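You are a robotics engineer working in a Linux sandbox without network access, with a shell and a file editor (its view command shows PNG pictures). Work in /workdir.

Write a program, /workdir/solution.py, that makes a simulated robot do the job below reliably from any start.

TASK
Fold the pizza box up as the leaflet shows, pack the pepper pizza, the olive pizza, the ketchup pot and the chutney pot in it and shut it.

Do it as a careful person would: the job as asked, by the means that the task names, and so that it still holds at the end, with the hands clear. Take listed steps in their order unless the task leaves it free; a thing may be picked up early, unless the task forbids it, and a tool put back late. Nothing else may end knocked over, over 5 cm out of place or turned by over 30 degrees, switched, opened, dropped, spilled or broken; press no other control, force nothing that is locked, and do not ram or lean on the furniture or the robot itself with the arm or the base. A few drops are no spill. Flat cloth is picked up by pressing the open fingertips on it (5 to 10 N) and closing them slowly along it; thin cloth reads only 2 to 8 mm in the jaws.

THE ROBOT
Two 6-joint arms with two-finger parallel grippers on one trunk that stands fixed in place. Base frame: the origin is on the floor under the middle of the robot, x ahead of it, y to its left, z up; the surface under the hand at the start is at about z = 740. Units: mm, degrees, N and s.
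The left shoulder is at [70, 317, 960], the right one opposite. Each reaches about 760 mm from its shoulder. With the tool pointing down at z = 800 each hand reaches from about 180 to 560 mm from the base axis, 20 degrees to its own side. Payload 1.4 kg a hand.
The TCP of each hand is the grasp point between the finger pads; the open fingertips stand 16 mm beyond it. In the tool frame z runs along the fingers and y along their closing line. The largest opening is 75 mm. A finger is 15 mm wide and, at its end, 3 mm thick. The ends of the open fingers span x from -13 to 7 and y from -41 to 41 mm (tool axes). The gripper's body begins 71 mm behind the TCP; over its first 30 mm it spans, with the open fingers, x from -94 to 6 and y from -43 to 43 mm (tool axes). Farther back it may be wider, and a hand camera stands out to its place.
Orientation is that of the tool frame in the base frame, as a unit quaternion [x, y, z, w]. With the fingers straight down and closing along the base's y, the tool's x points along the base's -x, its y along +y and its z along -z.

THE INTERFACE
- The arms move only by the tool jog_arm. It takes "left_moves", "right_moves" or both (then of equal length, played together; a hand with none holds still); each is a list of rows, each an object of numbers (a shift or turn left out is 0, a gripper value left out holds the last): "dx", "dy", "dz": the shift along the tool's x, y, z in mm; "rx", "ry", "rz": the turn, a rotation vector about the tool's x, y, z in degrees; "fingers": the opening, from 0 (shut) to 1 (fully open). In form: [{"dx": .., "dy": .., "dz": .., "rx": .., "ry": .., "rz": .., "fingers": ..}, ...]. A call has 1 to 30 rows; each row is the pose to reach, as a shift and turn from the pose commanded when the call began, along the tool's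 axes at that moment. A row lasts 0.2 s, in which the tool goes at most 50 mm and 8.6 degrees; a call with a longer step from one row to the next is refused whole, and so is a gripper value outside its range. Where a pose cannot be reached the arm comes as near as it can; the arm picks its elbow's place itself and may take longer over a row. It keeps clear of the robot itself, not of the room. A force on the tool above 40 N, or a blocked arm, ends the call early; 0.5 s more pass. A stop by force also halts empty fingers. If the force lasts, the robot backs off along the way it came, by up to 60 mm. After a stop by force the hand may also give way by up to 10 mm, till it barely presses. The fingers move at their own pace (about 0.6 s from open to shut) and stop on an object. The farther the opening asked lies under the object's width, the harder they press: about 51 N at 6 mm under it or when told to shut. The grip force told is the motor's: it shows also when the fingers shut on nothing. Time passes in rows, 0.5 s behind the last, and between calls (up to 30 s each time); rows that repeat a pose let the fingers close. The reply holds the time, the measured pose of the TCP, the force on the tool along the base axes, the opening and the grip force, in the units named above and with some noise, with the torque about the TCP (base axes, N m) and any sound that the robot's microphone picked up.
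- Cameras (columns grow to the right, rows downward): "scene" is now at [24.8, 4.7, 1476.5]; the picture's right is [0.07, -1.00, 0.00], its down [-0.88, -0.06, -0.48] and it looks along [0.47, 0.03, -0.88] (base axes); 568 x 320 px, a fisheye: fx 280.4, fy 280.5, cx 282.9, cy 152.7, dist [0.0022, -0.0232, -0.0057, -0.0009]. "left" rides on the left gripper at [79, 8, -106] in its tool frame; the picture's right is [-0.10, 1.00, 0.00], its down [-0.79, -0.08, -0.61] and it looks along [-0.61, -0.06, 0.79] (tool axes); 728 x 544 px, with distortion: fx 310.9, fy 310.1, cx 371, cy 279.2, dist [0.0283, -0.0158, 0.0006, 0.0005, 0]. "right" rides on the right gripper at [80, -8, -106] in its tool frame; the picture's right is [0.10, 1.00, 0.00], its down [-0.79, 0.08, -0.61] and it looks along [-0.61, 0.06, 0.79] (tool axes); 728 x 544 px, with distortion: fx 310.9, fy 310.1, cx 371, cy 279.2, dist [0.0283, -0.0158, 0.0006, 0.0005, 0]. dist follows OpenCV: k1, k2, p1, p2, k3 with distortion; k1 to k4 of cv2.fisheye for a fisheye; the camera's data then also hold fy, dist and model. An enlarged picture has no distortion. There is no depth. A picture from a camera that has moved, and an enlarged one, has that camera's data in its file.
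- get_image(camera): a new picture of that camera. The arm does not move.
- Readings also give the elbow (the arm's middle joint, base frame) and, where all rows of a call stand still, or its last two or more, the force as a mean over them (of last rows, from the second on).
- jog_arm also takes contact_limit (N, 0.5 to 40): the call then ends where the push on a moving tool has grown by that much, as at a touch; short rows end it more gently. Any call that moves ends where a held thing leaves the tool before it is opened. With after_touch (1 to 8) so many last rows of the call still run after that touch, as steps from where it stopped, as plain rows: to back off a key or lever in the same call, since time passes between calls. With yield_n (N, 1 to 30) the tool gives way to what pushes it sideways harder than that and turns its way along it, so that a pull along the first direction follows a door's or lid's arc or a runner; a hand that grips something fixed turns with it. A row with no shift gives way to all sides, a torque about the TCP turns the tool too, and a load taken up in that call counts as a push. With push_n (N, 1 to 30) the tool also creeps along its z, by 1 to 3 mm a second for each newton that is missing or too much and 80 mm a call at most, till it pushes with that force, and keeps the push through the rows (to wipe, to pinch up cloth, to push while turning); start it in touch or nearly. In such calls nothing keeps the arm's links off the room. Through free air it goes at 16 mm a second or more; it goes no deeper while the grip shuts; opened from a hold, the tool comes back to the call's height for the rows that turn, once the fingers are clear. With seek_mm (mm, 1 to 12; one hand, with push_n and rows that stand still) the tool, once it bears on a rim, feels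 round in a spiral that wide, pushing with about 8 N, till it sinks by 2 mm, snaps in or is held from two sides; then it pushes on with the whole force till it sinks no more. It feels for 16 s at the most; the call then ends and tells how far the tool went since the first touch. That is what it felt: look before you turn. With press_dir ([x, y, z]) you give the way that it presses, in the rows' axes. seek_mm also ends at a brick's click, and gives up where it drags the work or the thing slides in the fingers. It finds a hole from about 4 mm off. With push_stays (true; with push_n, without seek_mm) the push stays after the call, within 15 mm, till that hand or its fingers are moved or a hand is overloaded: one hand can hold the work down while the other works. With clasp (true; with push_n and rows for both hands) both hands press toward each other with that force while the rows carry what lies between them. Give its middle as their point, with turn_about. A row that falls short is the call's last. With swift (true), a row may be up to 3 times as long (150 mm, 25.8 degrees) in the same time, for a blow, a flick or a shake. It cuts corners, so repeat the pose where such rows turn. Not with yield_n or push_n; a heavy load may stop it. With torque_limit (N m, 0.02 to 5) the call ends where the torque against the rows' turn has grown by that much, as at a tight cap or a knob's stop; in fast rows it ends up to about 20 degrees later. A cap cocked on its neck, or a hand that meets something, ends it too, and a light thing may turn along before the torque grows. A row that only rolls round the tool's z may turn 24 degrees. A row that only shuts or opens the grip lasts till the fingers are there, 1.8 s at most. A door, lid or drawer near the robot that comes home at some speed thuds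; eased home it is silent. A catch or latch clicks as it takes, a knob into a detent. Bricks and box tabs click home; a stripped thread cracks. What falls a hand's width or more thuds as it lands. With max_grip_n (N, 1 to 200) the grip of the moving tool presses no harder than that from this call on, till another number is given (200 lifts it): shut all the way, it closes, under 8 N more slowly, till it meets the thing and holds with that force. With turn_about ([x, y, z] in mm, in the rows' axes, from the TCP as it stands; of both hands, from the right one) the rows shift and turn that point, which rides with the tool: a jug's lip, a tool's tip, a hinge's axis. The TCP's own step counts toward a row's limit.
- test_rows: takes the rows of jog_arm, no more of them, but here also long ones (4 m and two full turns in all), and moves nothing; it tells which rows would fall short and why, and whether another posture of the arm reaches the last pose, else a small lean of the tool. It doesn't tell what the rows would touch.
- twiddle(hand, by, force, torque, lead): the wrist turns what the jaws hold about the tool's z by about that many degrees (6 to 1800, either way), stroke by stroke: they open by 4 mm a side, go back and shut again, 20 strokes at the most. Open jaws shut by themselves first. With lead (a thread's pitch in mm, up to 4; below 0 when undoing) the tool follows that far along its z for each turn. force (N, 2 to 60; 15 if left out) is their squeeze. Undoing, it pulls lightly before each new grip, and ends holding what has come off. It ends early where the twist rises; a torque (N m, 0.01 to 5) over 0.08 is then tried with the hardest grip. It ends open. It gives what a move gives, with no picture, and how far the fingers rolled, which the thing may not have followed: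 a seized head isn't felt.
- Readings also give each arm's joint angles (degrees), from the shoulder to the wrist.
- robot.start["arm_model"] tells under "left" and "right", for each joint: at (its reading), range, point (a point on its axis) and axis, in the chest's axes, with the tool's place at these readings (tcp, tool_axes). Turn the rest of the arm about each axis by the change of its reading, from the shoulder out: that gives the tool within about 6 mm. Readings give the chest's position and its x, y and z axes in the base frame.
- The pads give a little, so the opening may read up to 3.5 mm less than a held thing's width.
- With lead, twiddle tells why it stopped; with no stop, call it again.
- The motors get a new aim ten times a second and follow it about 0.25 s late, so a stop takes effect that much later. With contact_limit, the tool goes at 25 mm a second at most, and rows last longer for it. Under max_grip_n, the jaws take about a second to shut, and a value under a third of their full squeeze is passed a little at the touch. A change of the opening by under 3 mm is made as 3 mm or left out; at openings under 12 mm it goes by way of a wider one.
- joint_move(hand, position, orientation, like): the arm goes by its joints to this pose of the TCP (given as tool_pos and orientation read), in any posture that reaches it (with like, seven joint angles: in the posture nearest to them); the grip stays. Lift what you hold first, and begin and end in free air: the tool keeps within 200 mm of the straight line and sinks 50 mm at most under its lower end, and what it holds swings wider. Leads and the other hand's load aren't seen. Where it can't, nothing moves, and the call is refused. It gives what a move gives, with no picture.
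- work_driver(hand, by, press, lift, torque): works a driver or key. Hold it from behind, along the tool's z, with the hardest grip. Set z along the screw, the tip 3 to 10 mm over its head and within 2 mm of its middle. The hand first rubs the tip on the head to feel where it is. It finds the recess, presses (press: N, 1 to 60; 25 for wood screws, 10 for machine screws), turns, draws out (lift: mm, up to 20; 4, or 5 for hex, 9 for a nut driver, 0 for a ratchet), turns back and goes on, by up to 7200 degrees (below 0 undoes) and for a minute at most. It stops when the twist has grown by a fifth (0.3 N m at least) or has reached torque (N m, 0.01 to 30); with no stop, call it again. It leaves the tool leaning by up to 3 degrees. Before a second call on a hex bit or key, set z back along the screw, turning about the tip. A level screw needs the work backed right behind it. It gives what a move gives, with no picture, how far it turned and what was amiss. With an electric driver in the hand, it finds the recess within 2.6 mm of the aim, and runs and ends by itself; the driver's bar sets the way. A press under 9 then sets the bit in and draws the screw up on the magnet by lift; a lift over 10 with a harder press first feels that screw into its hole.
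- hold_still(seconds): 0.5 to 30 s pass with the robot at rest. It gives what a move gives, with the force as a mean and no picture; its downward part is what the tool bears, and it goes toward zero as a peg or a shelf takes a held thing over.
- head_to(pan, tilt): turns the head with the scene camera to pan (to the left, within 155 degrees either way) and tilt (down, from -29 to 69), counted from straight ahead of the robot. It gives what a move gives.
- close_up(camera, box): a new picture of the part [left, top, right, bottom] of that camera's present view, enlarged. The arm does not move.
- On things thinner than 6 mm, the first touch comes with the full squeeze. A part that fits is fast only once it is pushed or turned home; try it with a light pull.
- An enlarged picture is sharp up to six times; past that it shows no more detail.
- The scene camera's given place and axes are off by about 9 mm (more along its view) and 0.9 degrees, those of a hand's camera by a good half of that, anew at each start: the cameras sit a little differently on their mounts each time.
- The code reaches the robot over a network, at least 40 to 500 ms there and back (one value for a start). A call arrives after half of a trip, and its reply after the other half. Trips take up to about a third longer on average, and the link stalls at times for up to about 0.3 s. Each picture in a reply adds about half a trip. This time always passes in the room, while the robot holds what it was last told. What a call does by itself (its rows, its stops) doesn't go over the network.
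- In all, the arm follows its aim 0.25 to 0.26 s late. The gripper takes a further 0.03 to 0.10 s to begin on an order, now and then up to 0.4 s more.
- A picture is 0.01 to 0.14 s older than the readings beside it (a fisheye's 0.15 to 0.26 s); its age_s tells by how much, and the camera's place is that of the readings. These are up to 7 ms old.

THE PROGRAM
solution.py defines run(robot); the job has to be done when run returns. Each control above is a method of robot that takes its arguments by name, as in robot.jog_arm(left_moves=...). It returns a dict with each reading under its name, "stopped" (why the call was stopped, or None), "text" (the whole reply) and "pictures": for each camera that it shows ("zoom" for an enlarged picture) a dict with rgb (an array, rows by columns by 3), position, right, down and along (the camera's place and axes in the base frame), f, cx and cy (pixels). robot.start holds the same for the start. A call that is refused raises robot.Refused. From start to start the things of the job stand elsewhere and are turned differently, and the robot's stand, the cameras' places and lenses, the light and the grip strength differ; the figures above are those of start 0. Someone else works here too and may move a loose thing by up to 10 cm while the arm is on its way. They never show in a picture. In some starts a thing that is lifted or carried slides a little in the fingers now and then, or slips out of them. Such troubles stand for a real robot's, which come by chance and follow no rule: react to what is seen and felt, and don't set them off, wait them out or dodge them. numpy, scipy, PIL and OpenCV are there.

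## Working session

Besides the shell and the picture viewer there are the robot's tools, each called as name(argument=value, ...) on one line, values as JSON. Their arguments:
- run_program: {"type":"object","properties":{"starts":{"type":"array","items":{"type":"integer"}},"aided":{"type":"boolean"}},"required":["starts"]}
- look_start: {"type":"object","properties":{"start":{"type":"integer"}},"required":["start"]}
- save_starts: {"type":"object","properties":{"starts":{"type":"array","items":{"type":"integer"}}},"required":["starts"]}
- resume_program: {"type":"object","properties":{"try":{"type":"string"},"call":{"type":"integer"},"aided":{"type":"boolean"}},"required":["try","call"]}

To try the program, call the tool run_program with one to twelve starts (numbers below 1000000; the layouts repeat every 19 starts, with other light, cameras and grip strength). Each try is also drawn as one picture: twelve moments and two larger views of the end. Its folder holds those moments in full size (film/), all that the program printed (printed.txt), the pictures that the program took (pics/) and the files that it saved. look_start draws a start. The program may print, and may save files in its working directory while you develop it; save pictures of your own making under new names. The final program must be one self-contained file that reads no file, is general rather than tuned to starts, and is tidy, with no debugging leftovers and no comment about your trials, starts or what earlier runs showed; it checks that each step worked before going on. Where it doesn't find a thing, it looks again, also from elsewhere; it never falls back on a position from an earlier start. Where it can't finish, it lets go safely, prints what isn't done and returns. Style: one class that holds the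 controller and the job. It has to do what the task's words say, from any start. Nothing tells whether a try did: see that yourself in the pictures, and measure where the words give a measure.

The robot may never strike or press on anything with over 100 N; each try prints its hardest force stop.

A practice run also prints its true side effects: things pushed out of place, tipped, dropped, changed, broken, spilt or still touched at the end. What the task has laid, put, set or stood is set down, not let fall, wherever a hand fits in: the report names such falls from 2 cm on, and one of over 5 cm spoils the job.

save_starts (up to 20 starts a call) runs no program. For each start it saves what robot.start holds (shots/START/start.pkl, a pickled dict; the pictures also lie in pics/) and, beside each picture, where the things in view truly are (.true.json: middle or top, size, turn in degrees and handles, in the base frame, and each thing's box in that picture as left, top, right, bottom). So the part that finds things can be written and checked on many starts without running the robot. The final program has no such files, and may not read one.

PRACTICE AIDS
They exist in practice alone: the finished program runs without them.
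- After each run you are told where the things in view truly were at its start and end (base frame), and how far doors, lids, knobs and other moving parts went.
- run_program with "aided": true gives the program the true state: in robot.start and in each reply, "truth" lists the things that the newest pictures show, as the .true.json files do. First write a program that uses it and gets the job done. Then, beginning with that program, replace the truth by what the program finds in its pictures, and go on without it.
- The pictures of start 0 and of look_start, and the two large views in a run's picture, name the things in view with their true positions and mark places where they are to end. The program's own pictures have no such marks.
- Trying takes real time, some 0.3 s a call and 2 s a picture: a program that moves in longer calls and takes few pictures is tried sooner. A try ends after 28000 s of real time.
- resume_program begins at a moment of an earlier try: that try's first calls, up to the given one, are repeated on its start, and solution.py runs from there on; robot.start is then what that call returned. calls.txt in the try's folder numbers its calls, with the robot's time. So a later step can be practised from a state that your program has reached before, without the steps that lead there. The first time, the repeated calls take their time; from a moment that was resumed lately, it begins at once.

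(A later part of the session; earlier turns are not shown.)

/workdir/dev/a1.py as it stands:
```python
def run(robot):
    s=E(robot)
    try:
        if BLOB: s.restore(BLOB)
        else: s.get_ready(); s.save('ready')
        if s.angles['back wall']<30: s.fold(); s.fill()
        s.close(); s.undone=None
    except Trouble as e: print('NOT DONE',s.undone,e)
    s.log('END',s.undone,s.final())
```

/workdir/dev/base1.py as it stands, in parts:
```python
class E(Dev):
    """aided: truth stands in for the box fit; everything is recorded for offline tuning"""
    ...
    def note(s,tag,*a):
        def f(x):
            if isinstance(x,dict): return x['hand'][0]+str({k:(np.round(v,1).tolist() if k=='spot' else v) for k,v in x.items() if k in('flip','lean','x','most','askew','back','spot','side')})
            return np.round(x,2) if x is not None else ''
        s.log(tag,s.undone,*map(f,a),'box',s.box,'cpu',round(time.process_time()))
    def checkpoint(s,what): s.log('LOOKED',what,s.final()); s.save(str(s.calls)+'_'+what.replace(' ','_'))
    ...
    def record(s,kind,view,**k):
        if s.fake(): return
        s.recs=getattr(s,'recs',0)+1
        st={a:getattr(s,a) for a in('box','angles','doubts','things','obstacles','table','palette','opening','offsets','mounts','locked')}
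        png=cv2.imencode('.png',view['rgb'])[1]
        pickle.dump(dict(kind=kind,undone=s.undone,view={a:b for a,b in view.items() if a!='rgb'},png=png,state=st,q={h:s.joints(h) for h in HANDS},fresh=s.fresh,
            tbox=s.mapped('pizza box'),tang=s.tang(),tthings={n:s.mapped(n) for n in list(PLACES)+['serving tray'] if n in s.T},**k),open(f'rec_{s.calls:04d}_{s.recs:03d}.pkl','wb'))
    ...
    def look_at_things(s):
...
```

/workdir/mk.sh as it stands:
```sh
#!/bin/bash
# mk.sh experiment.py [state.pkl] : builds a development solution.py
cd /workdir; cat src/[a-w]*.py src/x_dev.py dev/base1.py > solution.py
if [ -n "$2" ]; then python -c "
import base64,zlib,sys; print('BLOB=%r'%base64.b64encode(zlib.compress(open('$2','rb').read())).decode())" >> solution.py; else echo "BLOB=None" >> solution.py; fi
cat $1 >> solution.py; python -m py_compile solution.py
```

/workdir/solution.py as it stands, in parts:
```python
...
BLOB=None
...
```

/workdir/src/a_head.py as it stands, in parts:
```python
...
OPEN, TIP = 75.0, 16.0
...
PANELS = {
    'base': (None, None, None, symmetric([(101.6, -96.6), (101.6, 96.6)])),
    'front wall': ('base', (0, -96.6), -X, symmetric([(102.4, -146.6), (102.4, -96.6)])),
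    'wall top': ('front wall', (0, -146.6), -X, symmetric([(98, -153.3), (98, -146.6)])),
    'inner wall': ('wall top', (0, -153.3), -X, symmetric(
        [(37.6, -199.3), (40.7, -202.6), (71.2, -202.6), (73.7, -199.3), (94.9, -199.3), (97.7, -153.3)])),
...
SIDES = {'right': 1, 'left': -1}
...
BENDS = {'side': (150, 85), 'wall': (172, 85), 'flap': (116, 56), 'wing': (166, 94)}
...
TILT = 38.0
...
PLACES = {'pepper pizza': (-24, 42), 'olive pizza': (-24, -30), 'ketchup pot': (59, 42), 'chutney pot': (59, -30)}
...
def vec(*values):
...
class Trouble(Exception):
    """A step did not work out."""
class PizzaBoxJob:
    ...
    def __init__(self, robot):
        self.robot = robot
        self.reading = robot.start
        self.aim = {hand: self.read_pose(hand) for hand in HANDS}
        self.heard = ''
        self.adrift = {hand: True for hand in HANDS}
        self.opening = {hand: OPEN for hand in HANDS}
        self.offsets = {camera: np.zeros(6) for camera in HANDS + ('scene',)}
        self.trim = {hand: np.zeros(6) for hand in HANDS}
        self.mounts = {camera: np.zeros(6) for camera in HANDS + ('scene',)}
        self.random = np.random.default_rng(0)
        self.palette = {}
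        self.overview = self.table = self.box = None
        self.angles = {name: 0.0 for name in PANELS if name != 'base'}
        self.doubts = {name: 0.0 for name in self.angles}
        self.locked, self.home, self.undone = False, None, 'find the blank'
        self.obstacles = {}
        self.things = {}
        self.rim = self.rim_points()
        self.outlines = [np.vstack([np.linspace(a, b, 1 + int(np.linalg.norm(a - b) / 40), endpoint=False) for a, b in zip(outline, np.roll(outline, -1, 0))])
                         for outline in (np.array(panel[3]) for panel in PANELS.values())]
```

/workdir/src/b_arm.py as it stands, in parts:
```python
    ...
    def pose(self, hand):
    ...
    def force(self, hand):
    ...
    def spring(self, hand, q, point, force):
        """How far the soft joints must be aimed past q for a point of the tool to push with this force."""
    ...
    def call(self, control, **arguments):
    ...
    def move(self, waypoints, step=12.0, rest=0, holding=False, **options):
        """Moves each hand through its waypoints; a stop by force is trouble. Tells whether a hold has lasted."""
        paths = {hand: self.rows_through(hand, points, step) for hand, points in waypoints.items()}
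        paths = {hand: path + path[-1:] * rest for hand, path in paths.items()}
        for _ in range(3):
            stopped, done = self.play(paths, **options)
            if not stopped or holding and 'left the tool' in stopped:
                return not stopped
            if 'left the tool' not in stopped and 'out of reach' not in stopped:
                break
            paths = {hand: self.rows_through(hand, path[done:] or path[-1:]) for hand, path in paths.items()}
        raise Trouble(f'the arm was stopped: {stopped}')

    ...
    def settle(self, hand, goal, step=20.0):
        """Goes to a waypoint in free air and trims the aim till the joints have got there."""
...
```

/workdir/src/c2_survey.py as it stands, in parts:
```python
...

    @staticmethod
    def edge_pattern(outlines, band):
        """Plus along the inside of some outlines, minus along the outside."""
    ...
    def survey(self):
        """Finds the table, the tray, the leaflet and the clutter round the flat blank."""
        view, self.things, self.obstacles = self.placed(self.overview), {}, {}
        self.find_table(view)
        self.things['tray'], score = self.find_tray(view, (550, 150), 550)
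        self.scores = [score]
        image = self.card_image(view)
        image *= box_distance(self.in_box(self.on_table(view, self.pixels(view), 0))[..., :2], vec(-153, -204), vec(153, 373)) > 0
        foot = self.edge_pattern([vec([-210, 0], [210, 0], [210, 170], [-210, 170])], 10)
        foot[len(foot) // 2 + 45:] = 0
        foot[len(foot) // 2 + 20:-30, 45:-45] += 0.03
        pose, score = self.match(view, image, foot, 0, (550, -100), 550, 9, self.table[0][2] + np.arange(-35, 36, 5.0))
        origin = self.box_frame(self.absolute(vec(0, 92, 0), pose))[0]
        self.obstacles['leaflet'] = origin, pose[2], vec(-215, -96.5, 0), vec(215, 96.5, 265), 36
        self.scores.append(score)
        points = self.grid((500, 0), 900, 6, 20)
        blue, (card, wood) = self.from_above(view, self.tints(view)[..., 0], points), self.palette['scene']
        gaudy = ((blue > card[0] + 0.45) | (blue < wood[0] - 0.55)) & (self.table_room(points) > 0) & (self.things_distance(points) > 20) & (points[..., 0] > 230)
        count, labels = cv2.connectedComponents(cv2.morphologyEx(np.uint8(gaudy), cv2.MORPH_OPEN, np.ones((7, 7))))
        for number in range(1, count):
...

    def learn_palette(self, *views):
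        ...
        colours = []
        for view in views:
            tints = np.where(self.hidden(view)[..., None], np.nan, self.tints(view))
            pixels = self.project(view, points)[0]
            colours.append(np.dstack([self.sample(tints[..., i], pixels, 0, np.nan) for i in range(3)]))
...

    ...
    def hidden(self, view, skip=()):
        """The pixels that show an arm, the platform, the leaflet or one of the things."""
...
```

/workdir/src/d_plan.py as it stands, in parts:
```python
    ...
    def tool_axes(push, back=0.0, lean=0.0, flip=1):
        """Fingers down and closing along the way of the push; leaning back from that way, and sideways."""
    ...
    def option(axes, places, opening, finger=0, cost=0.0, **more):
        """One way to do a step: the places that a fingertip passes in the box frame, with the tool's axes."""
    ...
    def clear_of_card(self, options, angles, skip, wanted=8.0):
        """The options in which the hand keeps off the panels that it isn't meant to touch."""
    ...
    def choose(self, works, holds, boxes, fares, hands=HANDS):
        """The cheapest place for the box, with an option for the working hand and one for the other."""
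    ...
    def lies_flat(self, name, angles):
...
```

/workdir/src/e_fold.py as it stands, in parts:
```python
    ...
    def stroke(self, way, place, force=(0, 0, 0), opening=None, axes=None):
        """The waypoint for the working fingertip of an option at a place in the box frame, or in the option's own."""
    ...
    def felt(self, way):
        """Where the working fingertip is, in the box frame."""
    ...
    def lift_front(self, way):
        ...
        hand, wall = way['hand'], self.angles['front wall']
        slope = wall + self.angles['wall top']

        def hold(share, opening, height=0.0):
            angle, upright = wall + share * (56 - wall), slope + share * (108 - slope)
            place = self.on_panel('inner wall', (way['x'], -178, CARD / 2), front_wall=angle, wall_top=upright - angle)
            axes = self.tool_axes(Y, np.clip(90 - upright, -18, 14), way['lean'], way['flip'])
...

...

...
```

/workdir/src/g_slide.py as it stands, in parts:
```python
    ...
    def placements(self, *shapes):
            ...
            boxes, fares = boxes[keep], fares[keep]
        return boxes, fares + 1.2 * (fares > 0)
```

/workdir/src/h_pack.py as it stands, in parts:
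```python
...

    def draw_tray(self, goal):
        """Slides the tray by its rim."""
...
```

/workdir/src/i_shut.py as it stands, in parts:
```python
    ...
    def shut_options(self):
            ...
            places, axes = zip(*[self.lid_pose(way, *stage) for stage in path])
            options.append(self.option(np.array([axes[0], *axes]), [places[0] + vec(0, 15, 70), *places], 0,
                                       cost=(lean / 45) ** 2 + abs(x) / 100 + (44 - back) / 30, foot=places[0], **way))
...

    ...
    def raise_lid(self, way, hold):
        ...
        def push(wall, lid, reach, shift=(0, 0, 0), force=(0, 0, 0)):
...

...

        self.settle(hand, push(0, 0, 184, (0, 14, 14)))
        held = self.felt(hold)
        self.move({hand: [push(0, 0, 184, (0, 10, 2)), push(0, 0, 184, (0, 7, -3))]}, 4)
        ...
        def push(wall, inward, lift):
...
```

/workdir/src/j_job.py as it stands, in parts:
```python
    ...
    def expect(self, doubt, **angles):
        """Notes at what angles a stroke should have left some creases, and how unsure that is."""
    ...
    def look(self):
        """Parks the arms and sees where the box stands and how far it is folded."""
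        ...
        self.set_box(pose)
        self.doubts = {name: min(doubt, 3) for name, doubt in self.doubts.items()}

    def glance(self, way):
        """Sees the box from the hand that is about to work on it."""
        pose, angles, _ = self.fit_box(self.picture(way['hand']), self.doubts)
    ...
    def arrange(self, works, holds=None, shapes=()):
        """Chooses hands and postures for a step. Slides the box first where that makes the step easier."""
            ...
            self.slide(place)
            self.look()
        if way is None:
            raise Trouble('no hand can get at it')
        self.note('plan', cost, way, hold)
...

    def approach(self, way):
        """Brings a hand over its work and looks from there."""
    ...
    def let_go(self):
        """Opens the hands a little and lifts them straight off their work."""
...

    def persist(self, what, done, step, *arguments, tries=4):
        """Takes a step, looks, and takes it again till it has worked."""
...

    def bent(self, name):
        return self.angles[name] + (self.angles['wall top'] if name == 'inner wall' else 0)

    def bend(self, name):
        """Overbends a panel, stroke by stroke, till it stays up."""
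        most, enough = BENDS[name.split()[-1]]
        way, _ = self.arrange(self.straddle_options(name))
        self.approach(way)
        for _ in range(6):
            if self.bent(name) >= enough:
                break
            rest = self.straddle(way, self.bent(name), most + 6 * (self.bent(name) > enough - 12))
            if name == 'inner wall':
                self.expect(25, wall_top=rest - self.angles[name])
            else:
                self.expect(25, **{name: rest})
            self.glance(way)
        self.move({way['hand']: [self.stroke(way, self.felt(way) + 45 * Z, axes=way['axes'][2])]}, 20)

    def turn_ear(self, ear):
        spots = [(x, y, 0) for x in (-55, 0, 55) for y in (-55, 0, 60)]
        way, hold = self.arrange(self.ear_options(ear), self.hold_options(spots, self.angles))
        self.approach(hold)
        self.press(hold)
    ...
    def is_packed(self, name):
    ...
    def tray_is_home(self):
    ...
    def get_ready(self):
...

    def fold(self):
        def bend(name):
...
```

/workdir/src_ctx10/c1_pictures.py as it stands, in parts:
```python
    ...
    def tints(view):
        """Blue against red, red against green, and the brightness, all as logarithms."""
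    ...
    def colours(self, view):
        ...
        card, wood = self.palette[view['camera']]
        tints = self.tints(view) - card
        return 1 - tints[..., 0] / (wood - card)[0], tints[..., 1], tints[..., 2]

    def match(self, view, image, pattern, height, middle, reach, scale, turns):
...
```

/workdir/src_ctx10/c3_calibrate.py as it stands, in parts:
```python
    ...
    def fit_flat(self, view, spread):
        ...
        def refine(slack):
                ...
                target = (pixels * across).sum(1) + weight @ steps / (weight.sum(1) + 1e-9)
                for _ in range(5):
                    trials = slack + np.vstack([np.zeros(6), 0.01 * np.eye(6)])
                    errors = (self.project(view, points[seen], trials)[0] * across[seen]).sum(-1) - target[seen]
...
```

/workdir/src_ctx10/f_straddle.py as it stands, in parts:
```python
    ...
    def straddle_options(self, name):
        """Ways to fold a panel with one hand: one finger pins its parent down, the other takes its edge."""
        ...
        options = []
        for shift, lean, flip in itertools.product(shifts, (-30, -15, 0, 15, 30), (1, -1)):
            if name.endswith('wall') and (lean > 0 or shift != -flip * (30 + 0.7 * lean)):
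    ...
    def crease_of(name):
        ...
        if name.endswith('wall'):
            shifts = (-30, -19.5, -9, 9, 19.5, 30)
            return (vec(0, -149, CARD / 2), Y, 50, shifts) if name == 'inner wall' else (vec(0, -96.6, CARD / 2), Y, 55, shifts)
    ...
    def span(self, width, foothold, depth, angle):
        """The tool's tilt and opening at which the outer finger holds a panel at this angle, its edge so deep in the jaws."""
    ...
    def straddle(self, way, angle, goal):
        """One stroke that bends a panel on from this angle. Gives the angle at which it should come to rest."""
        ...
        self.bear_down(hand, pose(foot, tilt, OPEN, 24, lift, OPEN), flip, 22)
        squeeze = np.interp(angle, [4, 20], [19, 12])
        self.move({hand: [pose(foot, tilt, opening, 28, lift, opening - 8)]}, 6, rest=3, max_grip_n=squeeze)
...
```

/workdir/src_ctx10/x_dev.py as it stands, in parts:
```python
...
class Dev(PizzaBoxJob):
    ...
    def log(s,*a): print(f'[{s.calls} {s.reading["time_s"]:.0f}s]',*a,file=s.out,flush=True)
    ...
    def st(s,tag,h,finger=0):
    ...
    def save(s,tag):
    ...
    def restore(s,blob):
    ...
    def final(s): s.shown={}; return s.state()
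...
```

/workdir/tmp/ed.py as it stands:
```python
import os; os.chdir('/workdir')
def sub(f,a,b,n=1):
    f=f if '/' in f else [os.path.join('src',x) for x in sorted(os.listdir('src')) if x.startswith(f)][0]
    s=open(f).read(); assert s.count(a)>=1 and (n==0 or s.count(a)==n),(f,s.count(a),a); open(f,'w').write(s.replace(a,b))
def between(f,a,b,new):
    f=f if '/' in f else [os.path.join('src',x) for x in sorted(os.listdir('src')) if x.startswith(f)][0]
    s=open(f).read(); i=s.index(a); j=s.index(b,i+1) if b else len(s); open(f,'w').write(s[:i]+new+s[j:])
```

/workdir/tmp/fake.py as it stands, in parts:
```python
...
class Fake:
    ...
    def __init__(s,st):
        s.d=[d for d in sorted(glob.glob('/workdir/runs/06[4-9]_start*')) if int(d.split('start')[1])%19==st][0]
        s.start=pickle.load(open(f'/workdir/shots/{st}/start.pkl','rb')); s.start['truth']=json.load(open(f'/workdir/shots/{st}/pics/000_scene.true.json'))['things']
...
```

```bash
cd /workdir; awk '{n=substr($1,2)+0; if(n>=357&&n<=405) print}' runs/065_start15/log.txt | grep -v 'stops so' | sed -E 's/^\[([0-9]+) [0-9]+s\]/\1/; s/ tip / /; s/\[ +/[/g; s/ +/ /g' | cut -c1-140; echo;  awk '{n=substr($1,2)+0; if(n>=655&&n<=722) print}' runs/065_start0/log.txt | grep -v -e 'stops so' -e 'to [456]' | sed -E 's/^\[([0-9]+) [0-9]+s\]/\1/; s/ tip / /; s/\[ +/[/g; s/ +/ /g' | grep -v ' B ' | cut -c1-140
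```

```text
357 LOOKED fold the inner wall RS=87 LS=88 RFE=84 LFE=85 LBE=-13 RBE=-12 box[308. -152. 127.]
357 SAVED 357_fold_the_inner_wall call 357
357 plan fold the inner wall 0.0 r{'lean': 0, 'flip': 1} box [319.5 -153.5 127.1] cpu 25
364 squeeze d18 h0 t-3 w69 r [-27.4 -131.4 -1.8] F [0.4 -2.4 28.2] lag [-4.4 -5.4 -0.7] w 69.9 g 15.4 box[310. -151. 127.]
364 B r [-28. -201.2 -4.9] F [0.4 -2.4 28.2] lag [-4.4 -5.4 -0.7] w 69.9 g 15.4 box[310. -151. 127.]
365 to 31 t20 w68 r [-28.8 -134.5 -2.2] F [0.6 -4.8 16.7] lag [9.2 -4.7 2.1] w 58.1 g 0.0 box[308. -153. 127.]
365 B r [-29.1 -189. 18. ] F [0.6 -4.8 16.7] lag [9.2 -4.7 2.1] w 58.1 g 0.0 box[308. -153. 127.]
366 to 47 t32 w65 r [-28.6 -134.1 -2.7] F [-0.8 -5. 13. ] lag [10.8 -3.7 3.5] w 58.1 g 0.1 box[307. -153. 127.]
366 B r [-28.8 -183.2 28.3] F [-0.8 -5. 13. ] lag [10.8 -3.7 3.5] w 58.1 g 0.1 box[307. -153. 127.]
367 to 58 t38 w62 r [-27.8 -132.1 -2.4] F [-0.5 -5.9 10.3] lag [10.7 -3. 4. ] w 54.0 g 0.0 box[305. -154. 128.]
367 B r [-28.1 -174.7 30.7] F [-0.5 -5.9 10.3] lag [10.7 -3. 4. ] w 54.0 g 0.0 box[305. -154. 128.]
369 rest r [-29.8 -132.2 25. ] F [0.4 -0.1 -4.6] lag [1.8 -0.3 0. ] w 75.1 g 0.0 box[298. -159. 128.]
380 squeeze d18 h1 t-3 w69 r [-28.2 -135.1 0.1] F [-0.3 3.5 23.7] lag [-4.1 -5.1 -0.2] w 67.7 g 15.5 box[299. -158. 128.]
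380 B r [-28.1 -202.7 -2.7] F [-0.3 3.5 23.7] lag [-4.1 -5.1 -0.2] w 67.7 g 15.5 box[299. -158. 128.]
381 to 32 t20 w65 r [-27.8 -134.5 -1.2] F [-1.5 -6.7 10.4] lag [8.7 -3.4 2.8] w 56.2 g 0.0 box[295. -160. 128.]
381 B r [-27.6 -187.3 17.9] F [-1.5 -6.7 10.4] lag [8.7 -3.4 2.8] w 56.2 g 0.0 box[295. -160. 128.]
382 to 48 t32 w63 r [-27.7 -129.9 -2.3] F [0.1 -5.1 10.9] lag [10.1 -2.6 4. ] w 56.2 g 0.1 box[291. -162. 128.]
382 B r [-27.6 -177.8 27.1] F [0.1 -5.1 10.9] lag [10.1 -2.6 4. ] w 56.2 g 0.1 box[291. -162. 128.]
383 to 59 t38 w60 r [-27.3 -129.4 -2.1] F [-0.3 -4.9 9.2] lag [9.3 -1.9 3.9] w 52.5 g 0.1 box[290. -163. 128.]
383 B r [-27.9 -171.5 29.4] F [-0.3 -4.9 9.2] lag [9.3 -1.9 3.9] w 52.5 g 0.1 box[290. -163. 128.]
385 rest r [-29. -137. 29.8] F [-0.7 -0.9 -5.2] lag [1.1 0.7 0.1] w 74.7 g 0.0 box[286. -165. 128.]
395 squeeze d18 h1 t-3 w69 r [-29.5 -128.3 -1. ] F [0.4 -3.5 24.1] lag [-4.3 -5.7 -0.7] w 71.8 g 15.0 WT=2 box[287. -164. 128.]
395 B r [-29.9 -200. -4.2] F [0.4 -3.5 24.1] lag [-4.3 -5.7 -0.7] w 71.8 g 15.0 box[287. -164. 128.]
396 to 32 t20 w69 r [-30.6 -131.3 -1.9] F [-0.9 -7.7 13.7] lag [8.2 -4.5 2. ] w 62.5 g 6.5 WT=17 IW=15 box[286. -165. 128.]
396 B r [-31. -190.1 19.4] F [-0.9 -7.7 13.7] lag [8.2 -4.5 2. ] w 62.5 g 6.5 box[286. -165. 128.]
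397 to 48 t32 w67 r [-30.1 -128.3 -2.7] F [-0.2 -4. 14. ] lag [8.4 -3.4 3.2] w 58.5 g 0.1 WT=2 IW=0 box[281. -168. 128.]
397 B r [-30.9 -178.5 27.3] F [-0.2 -4. 14. ] lag [8.4 -3.4 3.2] w 58.5 g 0.1 box[281. -168. 128.]
398 to 59 t38 w64 r [-29.4 -127.9 -2.7] F [-1.3 -3.6 12.3] lag [9.5 -2.8 3.2] w 54.4 g 0.0 box[280. -168. 128.]
398 B r [-30.6 -171.3 30. ] F [-1.3 -3.6 12.3] lag [9.5 -2.8 3.2] w 54.4 g 0.0 box[280. -168. 128.]
400 rest r [-32.3 -131.2 24. ] F [0.8 -0.8 -5.7] lag [0.6 -0.1 -0.7] w 75.1 g 0.1 box[277. -172. 128.]

666 squeeze d27 h0 t-2 w69 r [-72.7 218. -0.6] F [-0.7 -1. 20.7] lag [-2.7 -5.6 -0.3] w 65.6 g 15.1 box[387. -111. -162.]
667 to 31 t17 w63 r [-69.9 218.2 -0.6] F [-5.3 0.5 11.2] lag [7.2 -3.8 2.2] w 54.0 g 0.1 box[387. -111. -162.]
670 to 70 t38 w54 r [-64.4 216.8 -3.2] F [-6.1 0.8 6.9] lag [10.1 -1. 4. ] w 48.3 g 0.1 box[385. -110. -162.]
672 rest r [-72.6 222. 32.9] F [-1.9 0.6 -5. ] lag [1.5 0.2 0.3] w 74.8 g 0.2 box[380. -110. -163.]
683 squeeze d27 h0 t-2 w69 r [-70.9 220.1 -1.1] F [-2.2 0.2 25.6] lag [-3.1 -6.1 -0.6] w 68.6 g 15.1 box[380. -110. -163.]
684 to 31 t17 w66 r [-66.1 218.7 -2.6] F [-2.9 0.3 17.6] lag [5.6 -4.5 1.4] w 57.8 g 0.1 LW=3 box[381. -110. -163.]
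687 to 71 t38 w56 r [-65.7 218.3 -3.7] F [-4.9 0.8 9.9] lag [10.7 -1.9 3.3] w 49.7 g 0.0 box[381. -109. -163.]
689 rest r [-72.6 219.6 28.5] F [0.4 0.6 -6. ] lag [1.1 0.3 -0.1] w 74.8 g 0.0 box[377. -108. -163.]
698 squeeze d27 h2 t-2 w69 r [-70.5 218.7 -1.3] F [-0.3 0.7 26.5] lag [-4. -6.2 -0.4] w 67.0 g 15.6 box[377. -108. -163.]
699 to 34 t17 w64 r [-67.3 219.1 -3.1] F [-3.5 1.3 20.4] lag [6.6 -4.8 1.5] w 61.8 g 8.4 LW=33 box[377. -108. -163.]
703 rest r [-74.4 220. 27. ] F [-1.8 0.8 -3.4] lag [0.8 -0.1 -0.4] w 74.5 g 0.1 box[368. -107. -164.]
713 squeeze d29 h13 t-2 w69 r [-70.9 218.5 -1. ] F [-0.5 0.1 24.6] lag [-3.7 -5.5 -0.6] w 65.9 g 13.6 box[368. -107. -164.]
714 to 32 t6 w64 r [-69.3 219.7 -1. ] F [-2.3 0.7 22.4] lag [1.1 -6. -0.3] w 64.0 g 10.7 LW=32 box[368. -107. -164.]
717 to 85 t35 w51 r [-67.7 216.9 -4.2] F [-5.2 0.5 12. ] lag [11.1 -2. 3.2] w 49.1 g 0.0 LW=72 box[364. -107. -164.]
718 to 106 t38 w39 r [-67.3 214.2 -3.6] F [-4.4 -0.1 14.9] lag [11.4 -1. 2.3] w 37.3 g 4.0 LW=56 box[349. -104. -166.]
719 to 129 t43 w23 r [-67.6 214.8 -2.8] F [-3.4 -0. 14.7] lag [12.9 -0.3 2.6] w 35.1 g 13.3 LW=64 box[349. -104. -166.]
720 dwell r [-68. 214.7 -2.7] F [-1.5 -0.9 14.9] lag [12.8 -0.1 2.6] w 34.8 g 14.9 box[349. -104. -166.]
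722 rest r [-72.4 219.6 29.5] F [-1.5 0.2 -5.1] lag [0.9 -0.3 -0.5] w 74.8 g 0.0 LW=34 box[347. -103. -167.]
```

```bash
cd /workdir/tmp
python - <<'E'
from ed import *
sub('c2',"            tints = np.where(self.hidden(view)[..., None], np.nan, self.tints(view))\n",
"            tints = self.tints(view)\n            tints[self.hidden(view) | (tints[..., 2] < np.percentile(tints[..., 2], 90) - 0.9)] = np.nan\n")
sub('c2',"wood[0] - 0.55","wood[0] - 0.35")
# straddle
between('f_',"        for shift, lean, flip in itertools","    @staticmethod\n    def crease_of",'''        for shift, lean, flip in itertools.product(shifts, (-26, -13, 0, 13), (1, -1)):
            if name.endswith('wall') and (lean > 0 or abs(shift + flip * (30 + 0.7 * lean)) > 3):
                continue
            middle = hinge + shift * np.cross(push, Z)
            near, far = middle + (OPEN - 6 - width) * push, middle + (width + 6) * push
            axes = [self.tool_axes(push, -tilt, lean, flip) for tilt in (0, 0, 20, TILT, TILT)]
            options.append(self.option(axes, [near + 65 * Z, near, near, near, far], OPEN, flip, (lean / 25) ** 2,
                                       foot=middle + 15 * push, hinge=middle, push=push, width=width, lean=lean, flip=flip))
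        family = [other for other in self.angles if name in (other, PANELS[other][0])] + ['wall top', 'front wall'] * name.endswith('wall')
        return self.clear_of_card(options, self.angles, family + [other for other in PANELS if self.lies_flat(other, self.angles)]) or options

''')
between('f_',"        squeeze = np.interp(angle","XXXX" if 0 else None,'''        squeeze = np.interp(angle, [4, 20], [way.get('squeeze', 20), 12])
        self.move({hand: [pose(foot, tilt, opening, 28, lift, opening - 8)]}, 6, rest=3, max_grip_n=squeeze)
        self.st(f'squeeze{squeeze:.0f} a{angle:.0f} d{foothold:.0f} h{depth:.0f} t{tilt:.0f} w{opening:.0f}', hand, flip)
        slack = self.reading[hand + '_grip_width'] - opening
        reached, steep, held = angle, 0.0, True
        while reached < goal and held:
            rows = []
            for _ in range(4 if reached < 8 else 3):
                reached = min(reached + 4 + reached / 30, goal)
                tilt, opening = self.span(width, foothold, depth, reached)
                steep = np.clip((reached - tilt - 25) / 25, 0, 1)
                opening += slack * (1 - steep)
                rows.append(pose(foot, tilt, opening, 31, 3 * (1 - steep), opening - 8 + 6.5 * steep))
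                if tilt >= TILT and reached - tilt < 42 or tilt > TILT + 7:
                    goal = reached
            held = self.move({hand: rows}, 6, holding=steep < 0.9, max_grip_n=(squeeze if reached < 25 else 12) + 5 * steep)
            self.st(f'to {reached:.0f} t{tilt:.0f} w{opening:.0f}', hand, flip)
            held &= self.reading[hand + '_grip_width'] < opening + 4.5 and (depth > 10 or self.reading[hand + '_gripper_force'] > 1.5)
            lacking = np.clip(self.force(hand)[2], 20, 28) - self.force(hand)[2]
            self.trim[hand] = self.trim[hand] + self.spring(hand, rows[-1][:6], TIP * Z, -np.clip(lacking, -6, 6) * Z) * [1, 1, 1, 0, 0, 0]
        if held and reached > 125:
            self.call('hold_still', seconds=15); self.st('dwell', hand, flip)
        foot, opening, tilt = np.r_[self.felt(way)[:2], foot[2]], self.reading[hand + '_grip_width'], max(tilt, 25 * steep)
        if held or depth > 10:
            stages = (min(opening + 8, OPEN), 20), ((opening + OPEN) / 2, 15), (OPEN, 10)
            self.move({hand: [pose(foot, tilt, width, press, 0, width) for width, press in stages]}, 8, max_grip_n=200)
            opening = OPEN
        self.trim[hand] = trim
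        self.move({hand: [pose(foot + height * Z, tilt, width, 0, 0, width) for height, width in ((8, opening), (25, OPEN))]}, 14, rest=2, max_grip_n=200)
        self.st('rest', hand, flip)
        return max(0.58 * (reached - 13) + 0.075 * reached * (held and reached > 125), angle)
''')
sub('f_',"[pose(foot, tilt, width, press, 0, width) for width, press in stages]","[pose(foot, tilt, wider, press, 0, wider) for wider, press in stages]")
sub('f_',"[pose(foot + height * Z, tilt, width, 0, 0, width) for height, width in","[pose(foot + height * Z, tilt, wider, 0, 0, wider) for height, wider in")
sub('f_',"shifts = (-30, -19.5, -9, 9, 19.5, 30)","shifts = (-30, -21, -12, 12, 21, 30)")
sub('b_',"        for _ in range(3):\n            stopped, done","        for _ in range(5):\n            stopped, done")
# inner wall
sub('e_',"slope = wall + self.angles['wall top']","slope = wall + self.bent('inner wall')")
sub('e_',"front_wall=angle, wall_top=upright - angle)","front_wall=angle, wall_top=upright - angle - self.angles['inner wall'])")
# hook
sub('i_',"        self.settle(hand, push(0, 0, 184, (0, 14, 14)))\n","        self.settle(hand, push(0, 0, 184, (0, 40, 14)))\n        self.settle(hand, push(0, 0, 184, (0, 14, 8)), 8)\n")
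sub('i_',"[places[0] + vec(0, 15, 70), *places]","[places[0] + vec(0, 40, 70), *places]")
sub('g_',"        return boxes, fares + 1.2 * (fares > 0)","        return boxes, fares + (fares > 0) * (1.2 + np.maximum(abs(boxes[:, 1] + 60) - 170, 0) / 100)")
between('j_',"    def bend(self","    def turn_ear",'''    def bend(self, name):
        """Overbends a panel, stroke by stroke, till it stays up."""
        most, enough = BENDS[name.split()[-1]]
        way, _ = self.arrange(self.straddle_options(name))
        self.approach(way)
        start = self.box
        for _ in range(8):
            before = self.bent(name)
            if before >= enough or np.linalg.norm(self.box - start) > 35:
                break
            way['squeeze'] = self.random.choice([16, 22, 28])
            rest = self.straddle(way, before, most + 6 * (before > enough - 12))
            creases = ('wall top', name) if name == 'inner wall' else (name,)
            self.expect(25, **{crease: self.angles[crease] + (rest - before) / len(creases) for crease in creases})
            if name.endswith('side'):
                self.doubts.update({ear: 10 for ear in self.angles if PANELS[ear][0] == name})
            self.glance(way)
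        self.move({way['hand']: [self.stroke(way, self.felt(way) + 45 * Z, axes=way['axes'][2])]}, 20)

''')
between('j_',"    def persist(","    def bent(","")
between('j_',"    def fold(self):",None,'''    def steps(self):
        """The steps of the job in their order: what to do, whether it is done, and how to do it."""
        angles = self.angles
        raised = angles['back wall'] > 30

        def bend(name, settled):
            return f'fold the {name}', settled or self.bent(name) > BENDS[name.split()[-1]][1] - 4 - 12 * (name == 'flap'), self.bend, name

        def ears(end, settled):
            return [(f'turn in the {ear}', settled or angles[ear] > 72, self.turn_ear, ear) for ear in (f'left {end} ear', f'right {end} ear')]

        sides = [bend(f'{side} side', self.locked or angles[f'{side} front ear'] > 30) for side in SIDES]
        return [*sorted(sides, key=lambda step: not step[1] and self.choose(self.straddle_options(step[3]), None, self.box[None], np.zeros(1))[0]),
                *ears('front', self.locked), bend('inner wall', self.locked), ('lock the front wall', self.locked, self.roll_front),
                *ears('back', raised), *[bend(name, raised) for name in ('flap', 'left wing', 'right wing')],
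                *[(f'pack the {name}', raised or self.is_packed(name), self.pack, name) for name in PLACES],
                ('put the tray back', self.tray_is_home(), self.draw_tray, self.home),
                ('raise the back wall', raised, self.raise_back),
                ('shut the lid', angles['back wall'] + angles['lid'] > 172, self.shut)]

    def work(self):
        """Takes the first step that isn't done and looks at what came of it, till all are done."""
        tries = {}
        while True:
            left = [step for step in self.steps() if not step[1]]
            self.undone = [step[0] for step in left]
            if not left:
                return
            what, _, step, *arguments = left[0]
            tries[what] = tries.get(what, 0) + 1
            if tries[what] > 6:
                raise Trouble(f'could not {what}')
            try:
                step(*arguments)
            except Trouble as trouble:
                print(f'{what}: {trouble}')
                self.let_go()
            self.look()
            self.checkpoint(what)
''')
sub('j_',"        self.doubts = {name: min(doubt, 3) for name, doubt in self.doubts.items()}\n","""        self.doubts = {name: min(doubt, 3) for name, doubt in self.doubts.items()}
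        if self.bent('right wing') > 80 and self.angles['back wall'] < 30:
            self.look_at_things()
""")
sub('h_' ,"def draw_tray","def draw_tray")
sub('j_',"            self.look()\n            self.look_at_things()\n","            self.look()\n")
sub('j_',"None, 'find the blank'" ,"x",0) if 0 else 0
sub('a_',"'find the blank'","['find the blank']")
open('dev/a1.py','w').write('''def run(robot):
    s=E(robot)
    try:
        if BLOB: s.restore(BLOB)
        else: s.get_ready(); s.save('ready')
        s.work()
    except Trouble as e: print('NOT DONE',e)
    s.log('END',s.undone[:1],s.final())
''')
sub('dev/base1.py',"s.log(tag,s.undone,","s.log(tag,s.undone[0],")
sub('dev/base1.py',"undone=s.undone,","undone=s.undone[0],")
E
cd ..; ./mk.sh dev/a1.py; cd tmp; sed -i 's/06\[4-9\]_start/0[6-9][4-9]_start/' fake.py; (timeout 570 python fake.py 0 1 3 4 8 5 12 14 > f1.txt 2>&1 &) ; timeout 570 python fake.py 15 17 2 6 7 10 11 9 > f2.txt 2>&1; sleep 5; cat f1.txt f2.txt | uniq
```

```text
== 0
0 0.92l 0.92l 0.92l 0.92l 0.92l 0.92l cpu 2
[565 678s] END ['fold the left side']  box[ 340.  123. -179.
NOT DONE could not fold the left side
== 1
0 0.0r 0.0r 0.0r 0.0r 0.0r 0.0r cpu 4
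[565 679s] END ['fold the left side']  box[ 336. -200.  153.
NOT DONE could not fold the left side
== 3
0 0.0r 0.0r 0.0r 0.0r 0.0r 0.0r cpu 7
[565 696s] END ['fold the right side']  box[327. -98. 120.]
NOT DONE could not fold the right side
== 4
0 0.0r 0.0r 0.0r 0.0r 0.0r 0.0r cpu 9
[565 671s] END ['fold the left side']  box[ 283. -137.  130.
NOT DONE could not fold the left side
== 8
0 0.0r 0.0r 0.0r 0.0r 0.0r 0.0r cpu 12
[565 680s] END ['fold the left side']  box[340.  -9. 137.]
NOT DONE could not fold the left side
== 5
0 0.0r 0.0r 0.0r 0.0r 0.0r 0.0r cpu 14
[565 667s] END ['fold the right side']  box[396. -22. 149.]
NOT DONE could not fold the right side
== 12
0 0.0r 0.0r 0.0r 0.0r 0.0r 0.0r cpu 16
[565 673s] END ['fold the right side']  box[360. -79. 134.]
NOT DONE could not fold the right side
== 14
0 0.0r 0.0r 0.0r 0.0r 0.0r 0.0r cpu 18
[565 696s] END ['fold the left side']  box[ 387. -235.  176.
NOT DONE could not fold the left side
== 15
0 0.0r 0.0r 0.0r 0.0r 0.0r 0.0r cpu 2
[565 683s] END ['fold the right side']  box[ 307. -143.  116
NOT DONE could not fold the right side
== 17
0 0.0r 0.0r 0.0r 0.0r 0.0r 0.0r cpu 4
[565 689s] END ['fold the left side']  box[ 436. -300.  150.
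NOT DONE could not fold the left side
== 2
1 0.0r 0.0r 0.0r 0.0r 0.0r 0.0r cpu 9
[573 713s] END ['fold the left side']  box[ 480. -288.  166.
NOT DONE could not fold the left side
== 6
0 0.0r 0.0r 0.0r 0.0r 0.0r 0.0r cpu 10
[565 693s] END ['fold the left side']  box[ 341. -292.  178.
NOT DONE could not fold the left side
== 7
0 0.0r 0.0r 0.0r 0.0r 0.0r 0.0r cpu 12
[565 656s] END ['fold the right side']  box[ 432. -180.  141
NOT DONE could not fold the right side
== 10
0 0.0r 0.0r 0.0r 0.0r 0.0r 0.0r cpu 14
[565 686s] END ['fold the left side']  box[ 283. -199.  177.
NOT DONE could not fold the left side
== 11
0 0.0r 0.0r 0.0r 0.0r 0.0r 0.0r cpu 17
[565 680s] END ['fold the left side']  box[323. -77. 136.]
NOT DONE could not fold the left side
== 9
0 0.0r 0.0r 0.0r 0.0r 0.0r 0.0r cpu 20
[565 683s] END ['fold the left side']  box[ 303. -124.  148.
NOT DONE could not fold the left side
```

```bash
cd /workdir; ls; wc -l src/*; cat mk.sh; cat tmp/fake.py
```

```text
__pycache__
dev
mk.sh
pics
runs
shots
solution.py
src
src_ctx10
src_ctx8
src_ctx9
start0
tmp
   164 src/a_head.py
   327 src/b_arm.py
    98 src/c1_pictures.py
   147 src/c2_survey.py
   143 src/c3_calibrate.py
    72 src/c4_box.py
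    88 src/d_plan.py
   153 src/e_fold.py
    99 src/f_straddle.py
   119 src/g_slide.py
   184 src/h_pack.py
   162 src/i_shut.py
   227 src/j_job.py
    43 src/x_dev.py
  2026 total
#!/bin/bash
# mk.sh experiment.py [state.pkl] : builds a development solution.py
cd /workdir; cat src/[a-w]*.py src/x_dev.py dev/base1.py > solution.py
if [ -n "$2" ]; then python -c "
import base64,zlib,sys; print('BLOB=%r'%base64.b64encode(zlib.compress(open('$2','rb').read())).decode())" >> solution.py; else echo "BLOB=None" >> solution.py; fi
cat $1 >> solution.py; python -m py_compile solution.py
"""kinematic stand-in for the robot: catches code errors and planning failures. Layouts with survey pictures only."""
import sys,pickle,json,numpy as np,importlib.util,os,glob
from util import load
from scipy.spatial.transform import Rotation as Rot
sp=importlib.util.spec_from_file_location('sol','/workdir/solution.py'); sol=importlib.util.module_from_spec(sp); sp.loader.exec_module(sol)
class Fake:
    Refused=Exception
    def __init__(s,st):
        s.d=[d for d in sorted(glob.glob('/workdir/runs/0[6-9][4-9]_start*')) if int(d.split('start')[1])%19==st][0]
        s.start=pickle.load(open(f'/workdir/shots/{st}/start.pkl','rb')); s.start['truth']=json.load(open(f'/workdir/shots/{st}/pics/000_scene.true.json'))['things']
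        s.r={k:v for k,v in s.start.items() if k not in('pictures','truth')}; s.r['stopped']=None
        s.p={h:(np.array(s.r[h+'_tool_pos']),Rot.from_quat(s.r[h+'_orientation']).as_matrix()) for h in('left','right')}
    def jog_arm(s,left_moves=None,right_moves=None,**kw):
        s.g=kw.get('max_grip_n',getattr(s,'g',0)); s.r=dict(s.r); s.r['heard']='click' if kw.get('max_grip_n')==4 else ''
        for h,m in(('left',left_moves),('right',right_moves)):
            if not m: continue
            assert len(m)<=30; p0,R0=s.p[h]; lp,lR=p0,R0
            for r in m:
                p=p0+R0@[r['dx'],r['dy'],r['dz']]; R=R0@Rot.from_rotvec([r['rx'],r['ry'],r['rz']],degrees=True).as_matrix()
                assert np.linalg.norm(p-lp)<50 and np.degrees(Rot.from_matrix(lR.T@R).magnitude())<8.6; lp,lR=p,R
            s.p[h]=p,R; s.r[h+'_tool_pos']=p.tolist(); s.r[h+'_orientation']=Rot.from_matrix(R).as_quat().tolist(); s.r[h+'_grip_width']=m[-1]['fingers']*75 or (48 if s.g in(3,6) else 2.5); n=len(m)
        s.r['time_s']+=.7+.2*n; return s.r
    def get_image(s,camera): return {'pictures':dict(s.start['pictures'],scene=load(sorted(glob.glob(s.d+'/pics/*_scene.png'))[1]))}
    def close_up(s,**k): return {'pictures':{'zoom':load(s.d+'/pics/014_zoom.png' if '064' in s.d else sorted(glob.glob(s.d+'/pics/*_zoom.png'))[0])}}
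    def joint_move(s,hand,position,orientation,**k): s.p[hand]=np.array(position),Rot.from_quat(orientation).as_matrix(); return s.r
    def head_to(s,**k): return s.r
    def hold_still(s,**k): return s.r
def cal(s):
    f=s.find_blank(); s.box=s.tbox(); s.box[2]%=360; o,a=s.box_frame(); s.mounts['scene']=np.r_[o+a@f[1]-f[0]['given'][0],sol.turn_vector(a@f[2]@f[0]['given'][1].T)]; s.survey(); s.zero=(s.box,s.box)
    for n in sol.PLACES: s.things[n]=s.mapped(n)
if __name__=='__main__':
    sol.E.calibrate=cal; sol.E.save=lambda s,t,f=sol.E.save:f(s,t.split('_',1)[-1]); sol.E.st=lambda *a:0
    for st in sys.argv[1:]:
        os.makedirs(f'/workdir/tmp/fk/{st}',exist_ok=True); os.chdir(f'/workdir/tmp/fk/{st}'); os.system('rm -f *.pkl')
        f=Fake(int(st))
        if sol.BLOB:
            import zlib,base64; d=pickle.loads(zlib.decompress(base64.b64decode(sol.BLOB))); f.r=dict(d['reading']); f.p=dict(d['aim'])
        print('==',st,flush=True); sol.run(f); os.system("grep -c '] slide' log.txt | tr '\\n' ' '; grep '] plan' log.txt | sed -E 's/.*plan [a-z ]+ ([0-9.inf]+) ([lr]).*/\\1\\2/' | tr '\\n' ' '; grep -o 'cpu [0-9]*$' log.txt | tail -1; tail -1 log.txt | cut -c1-60")
```

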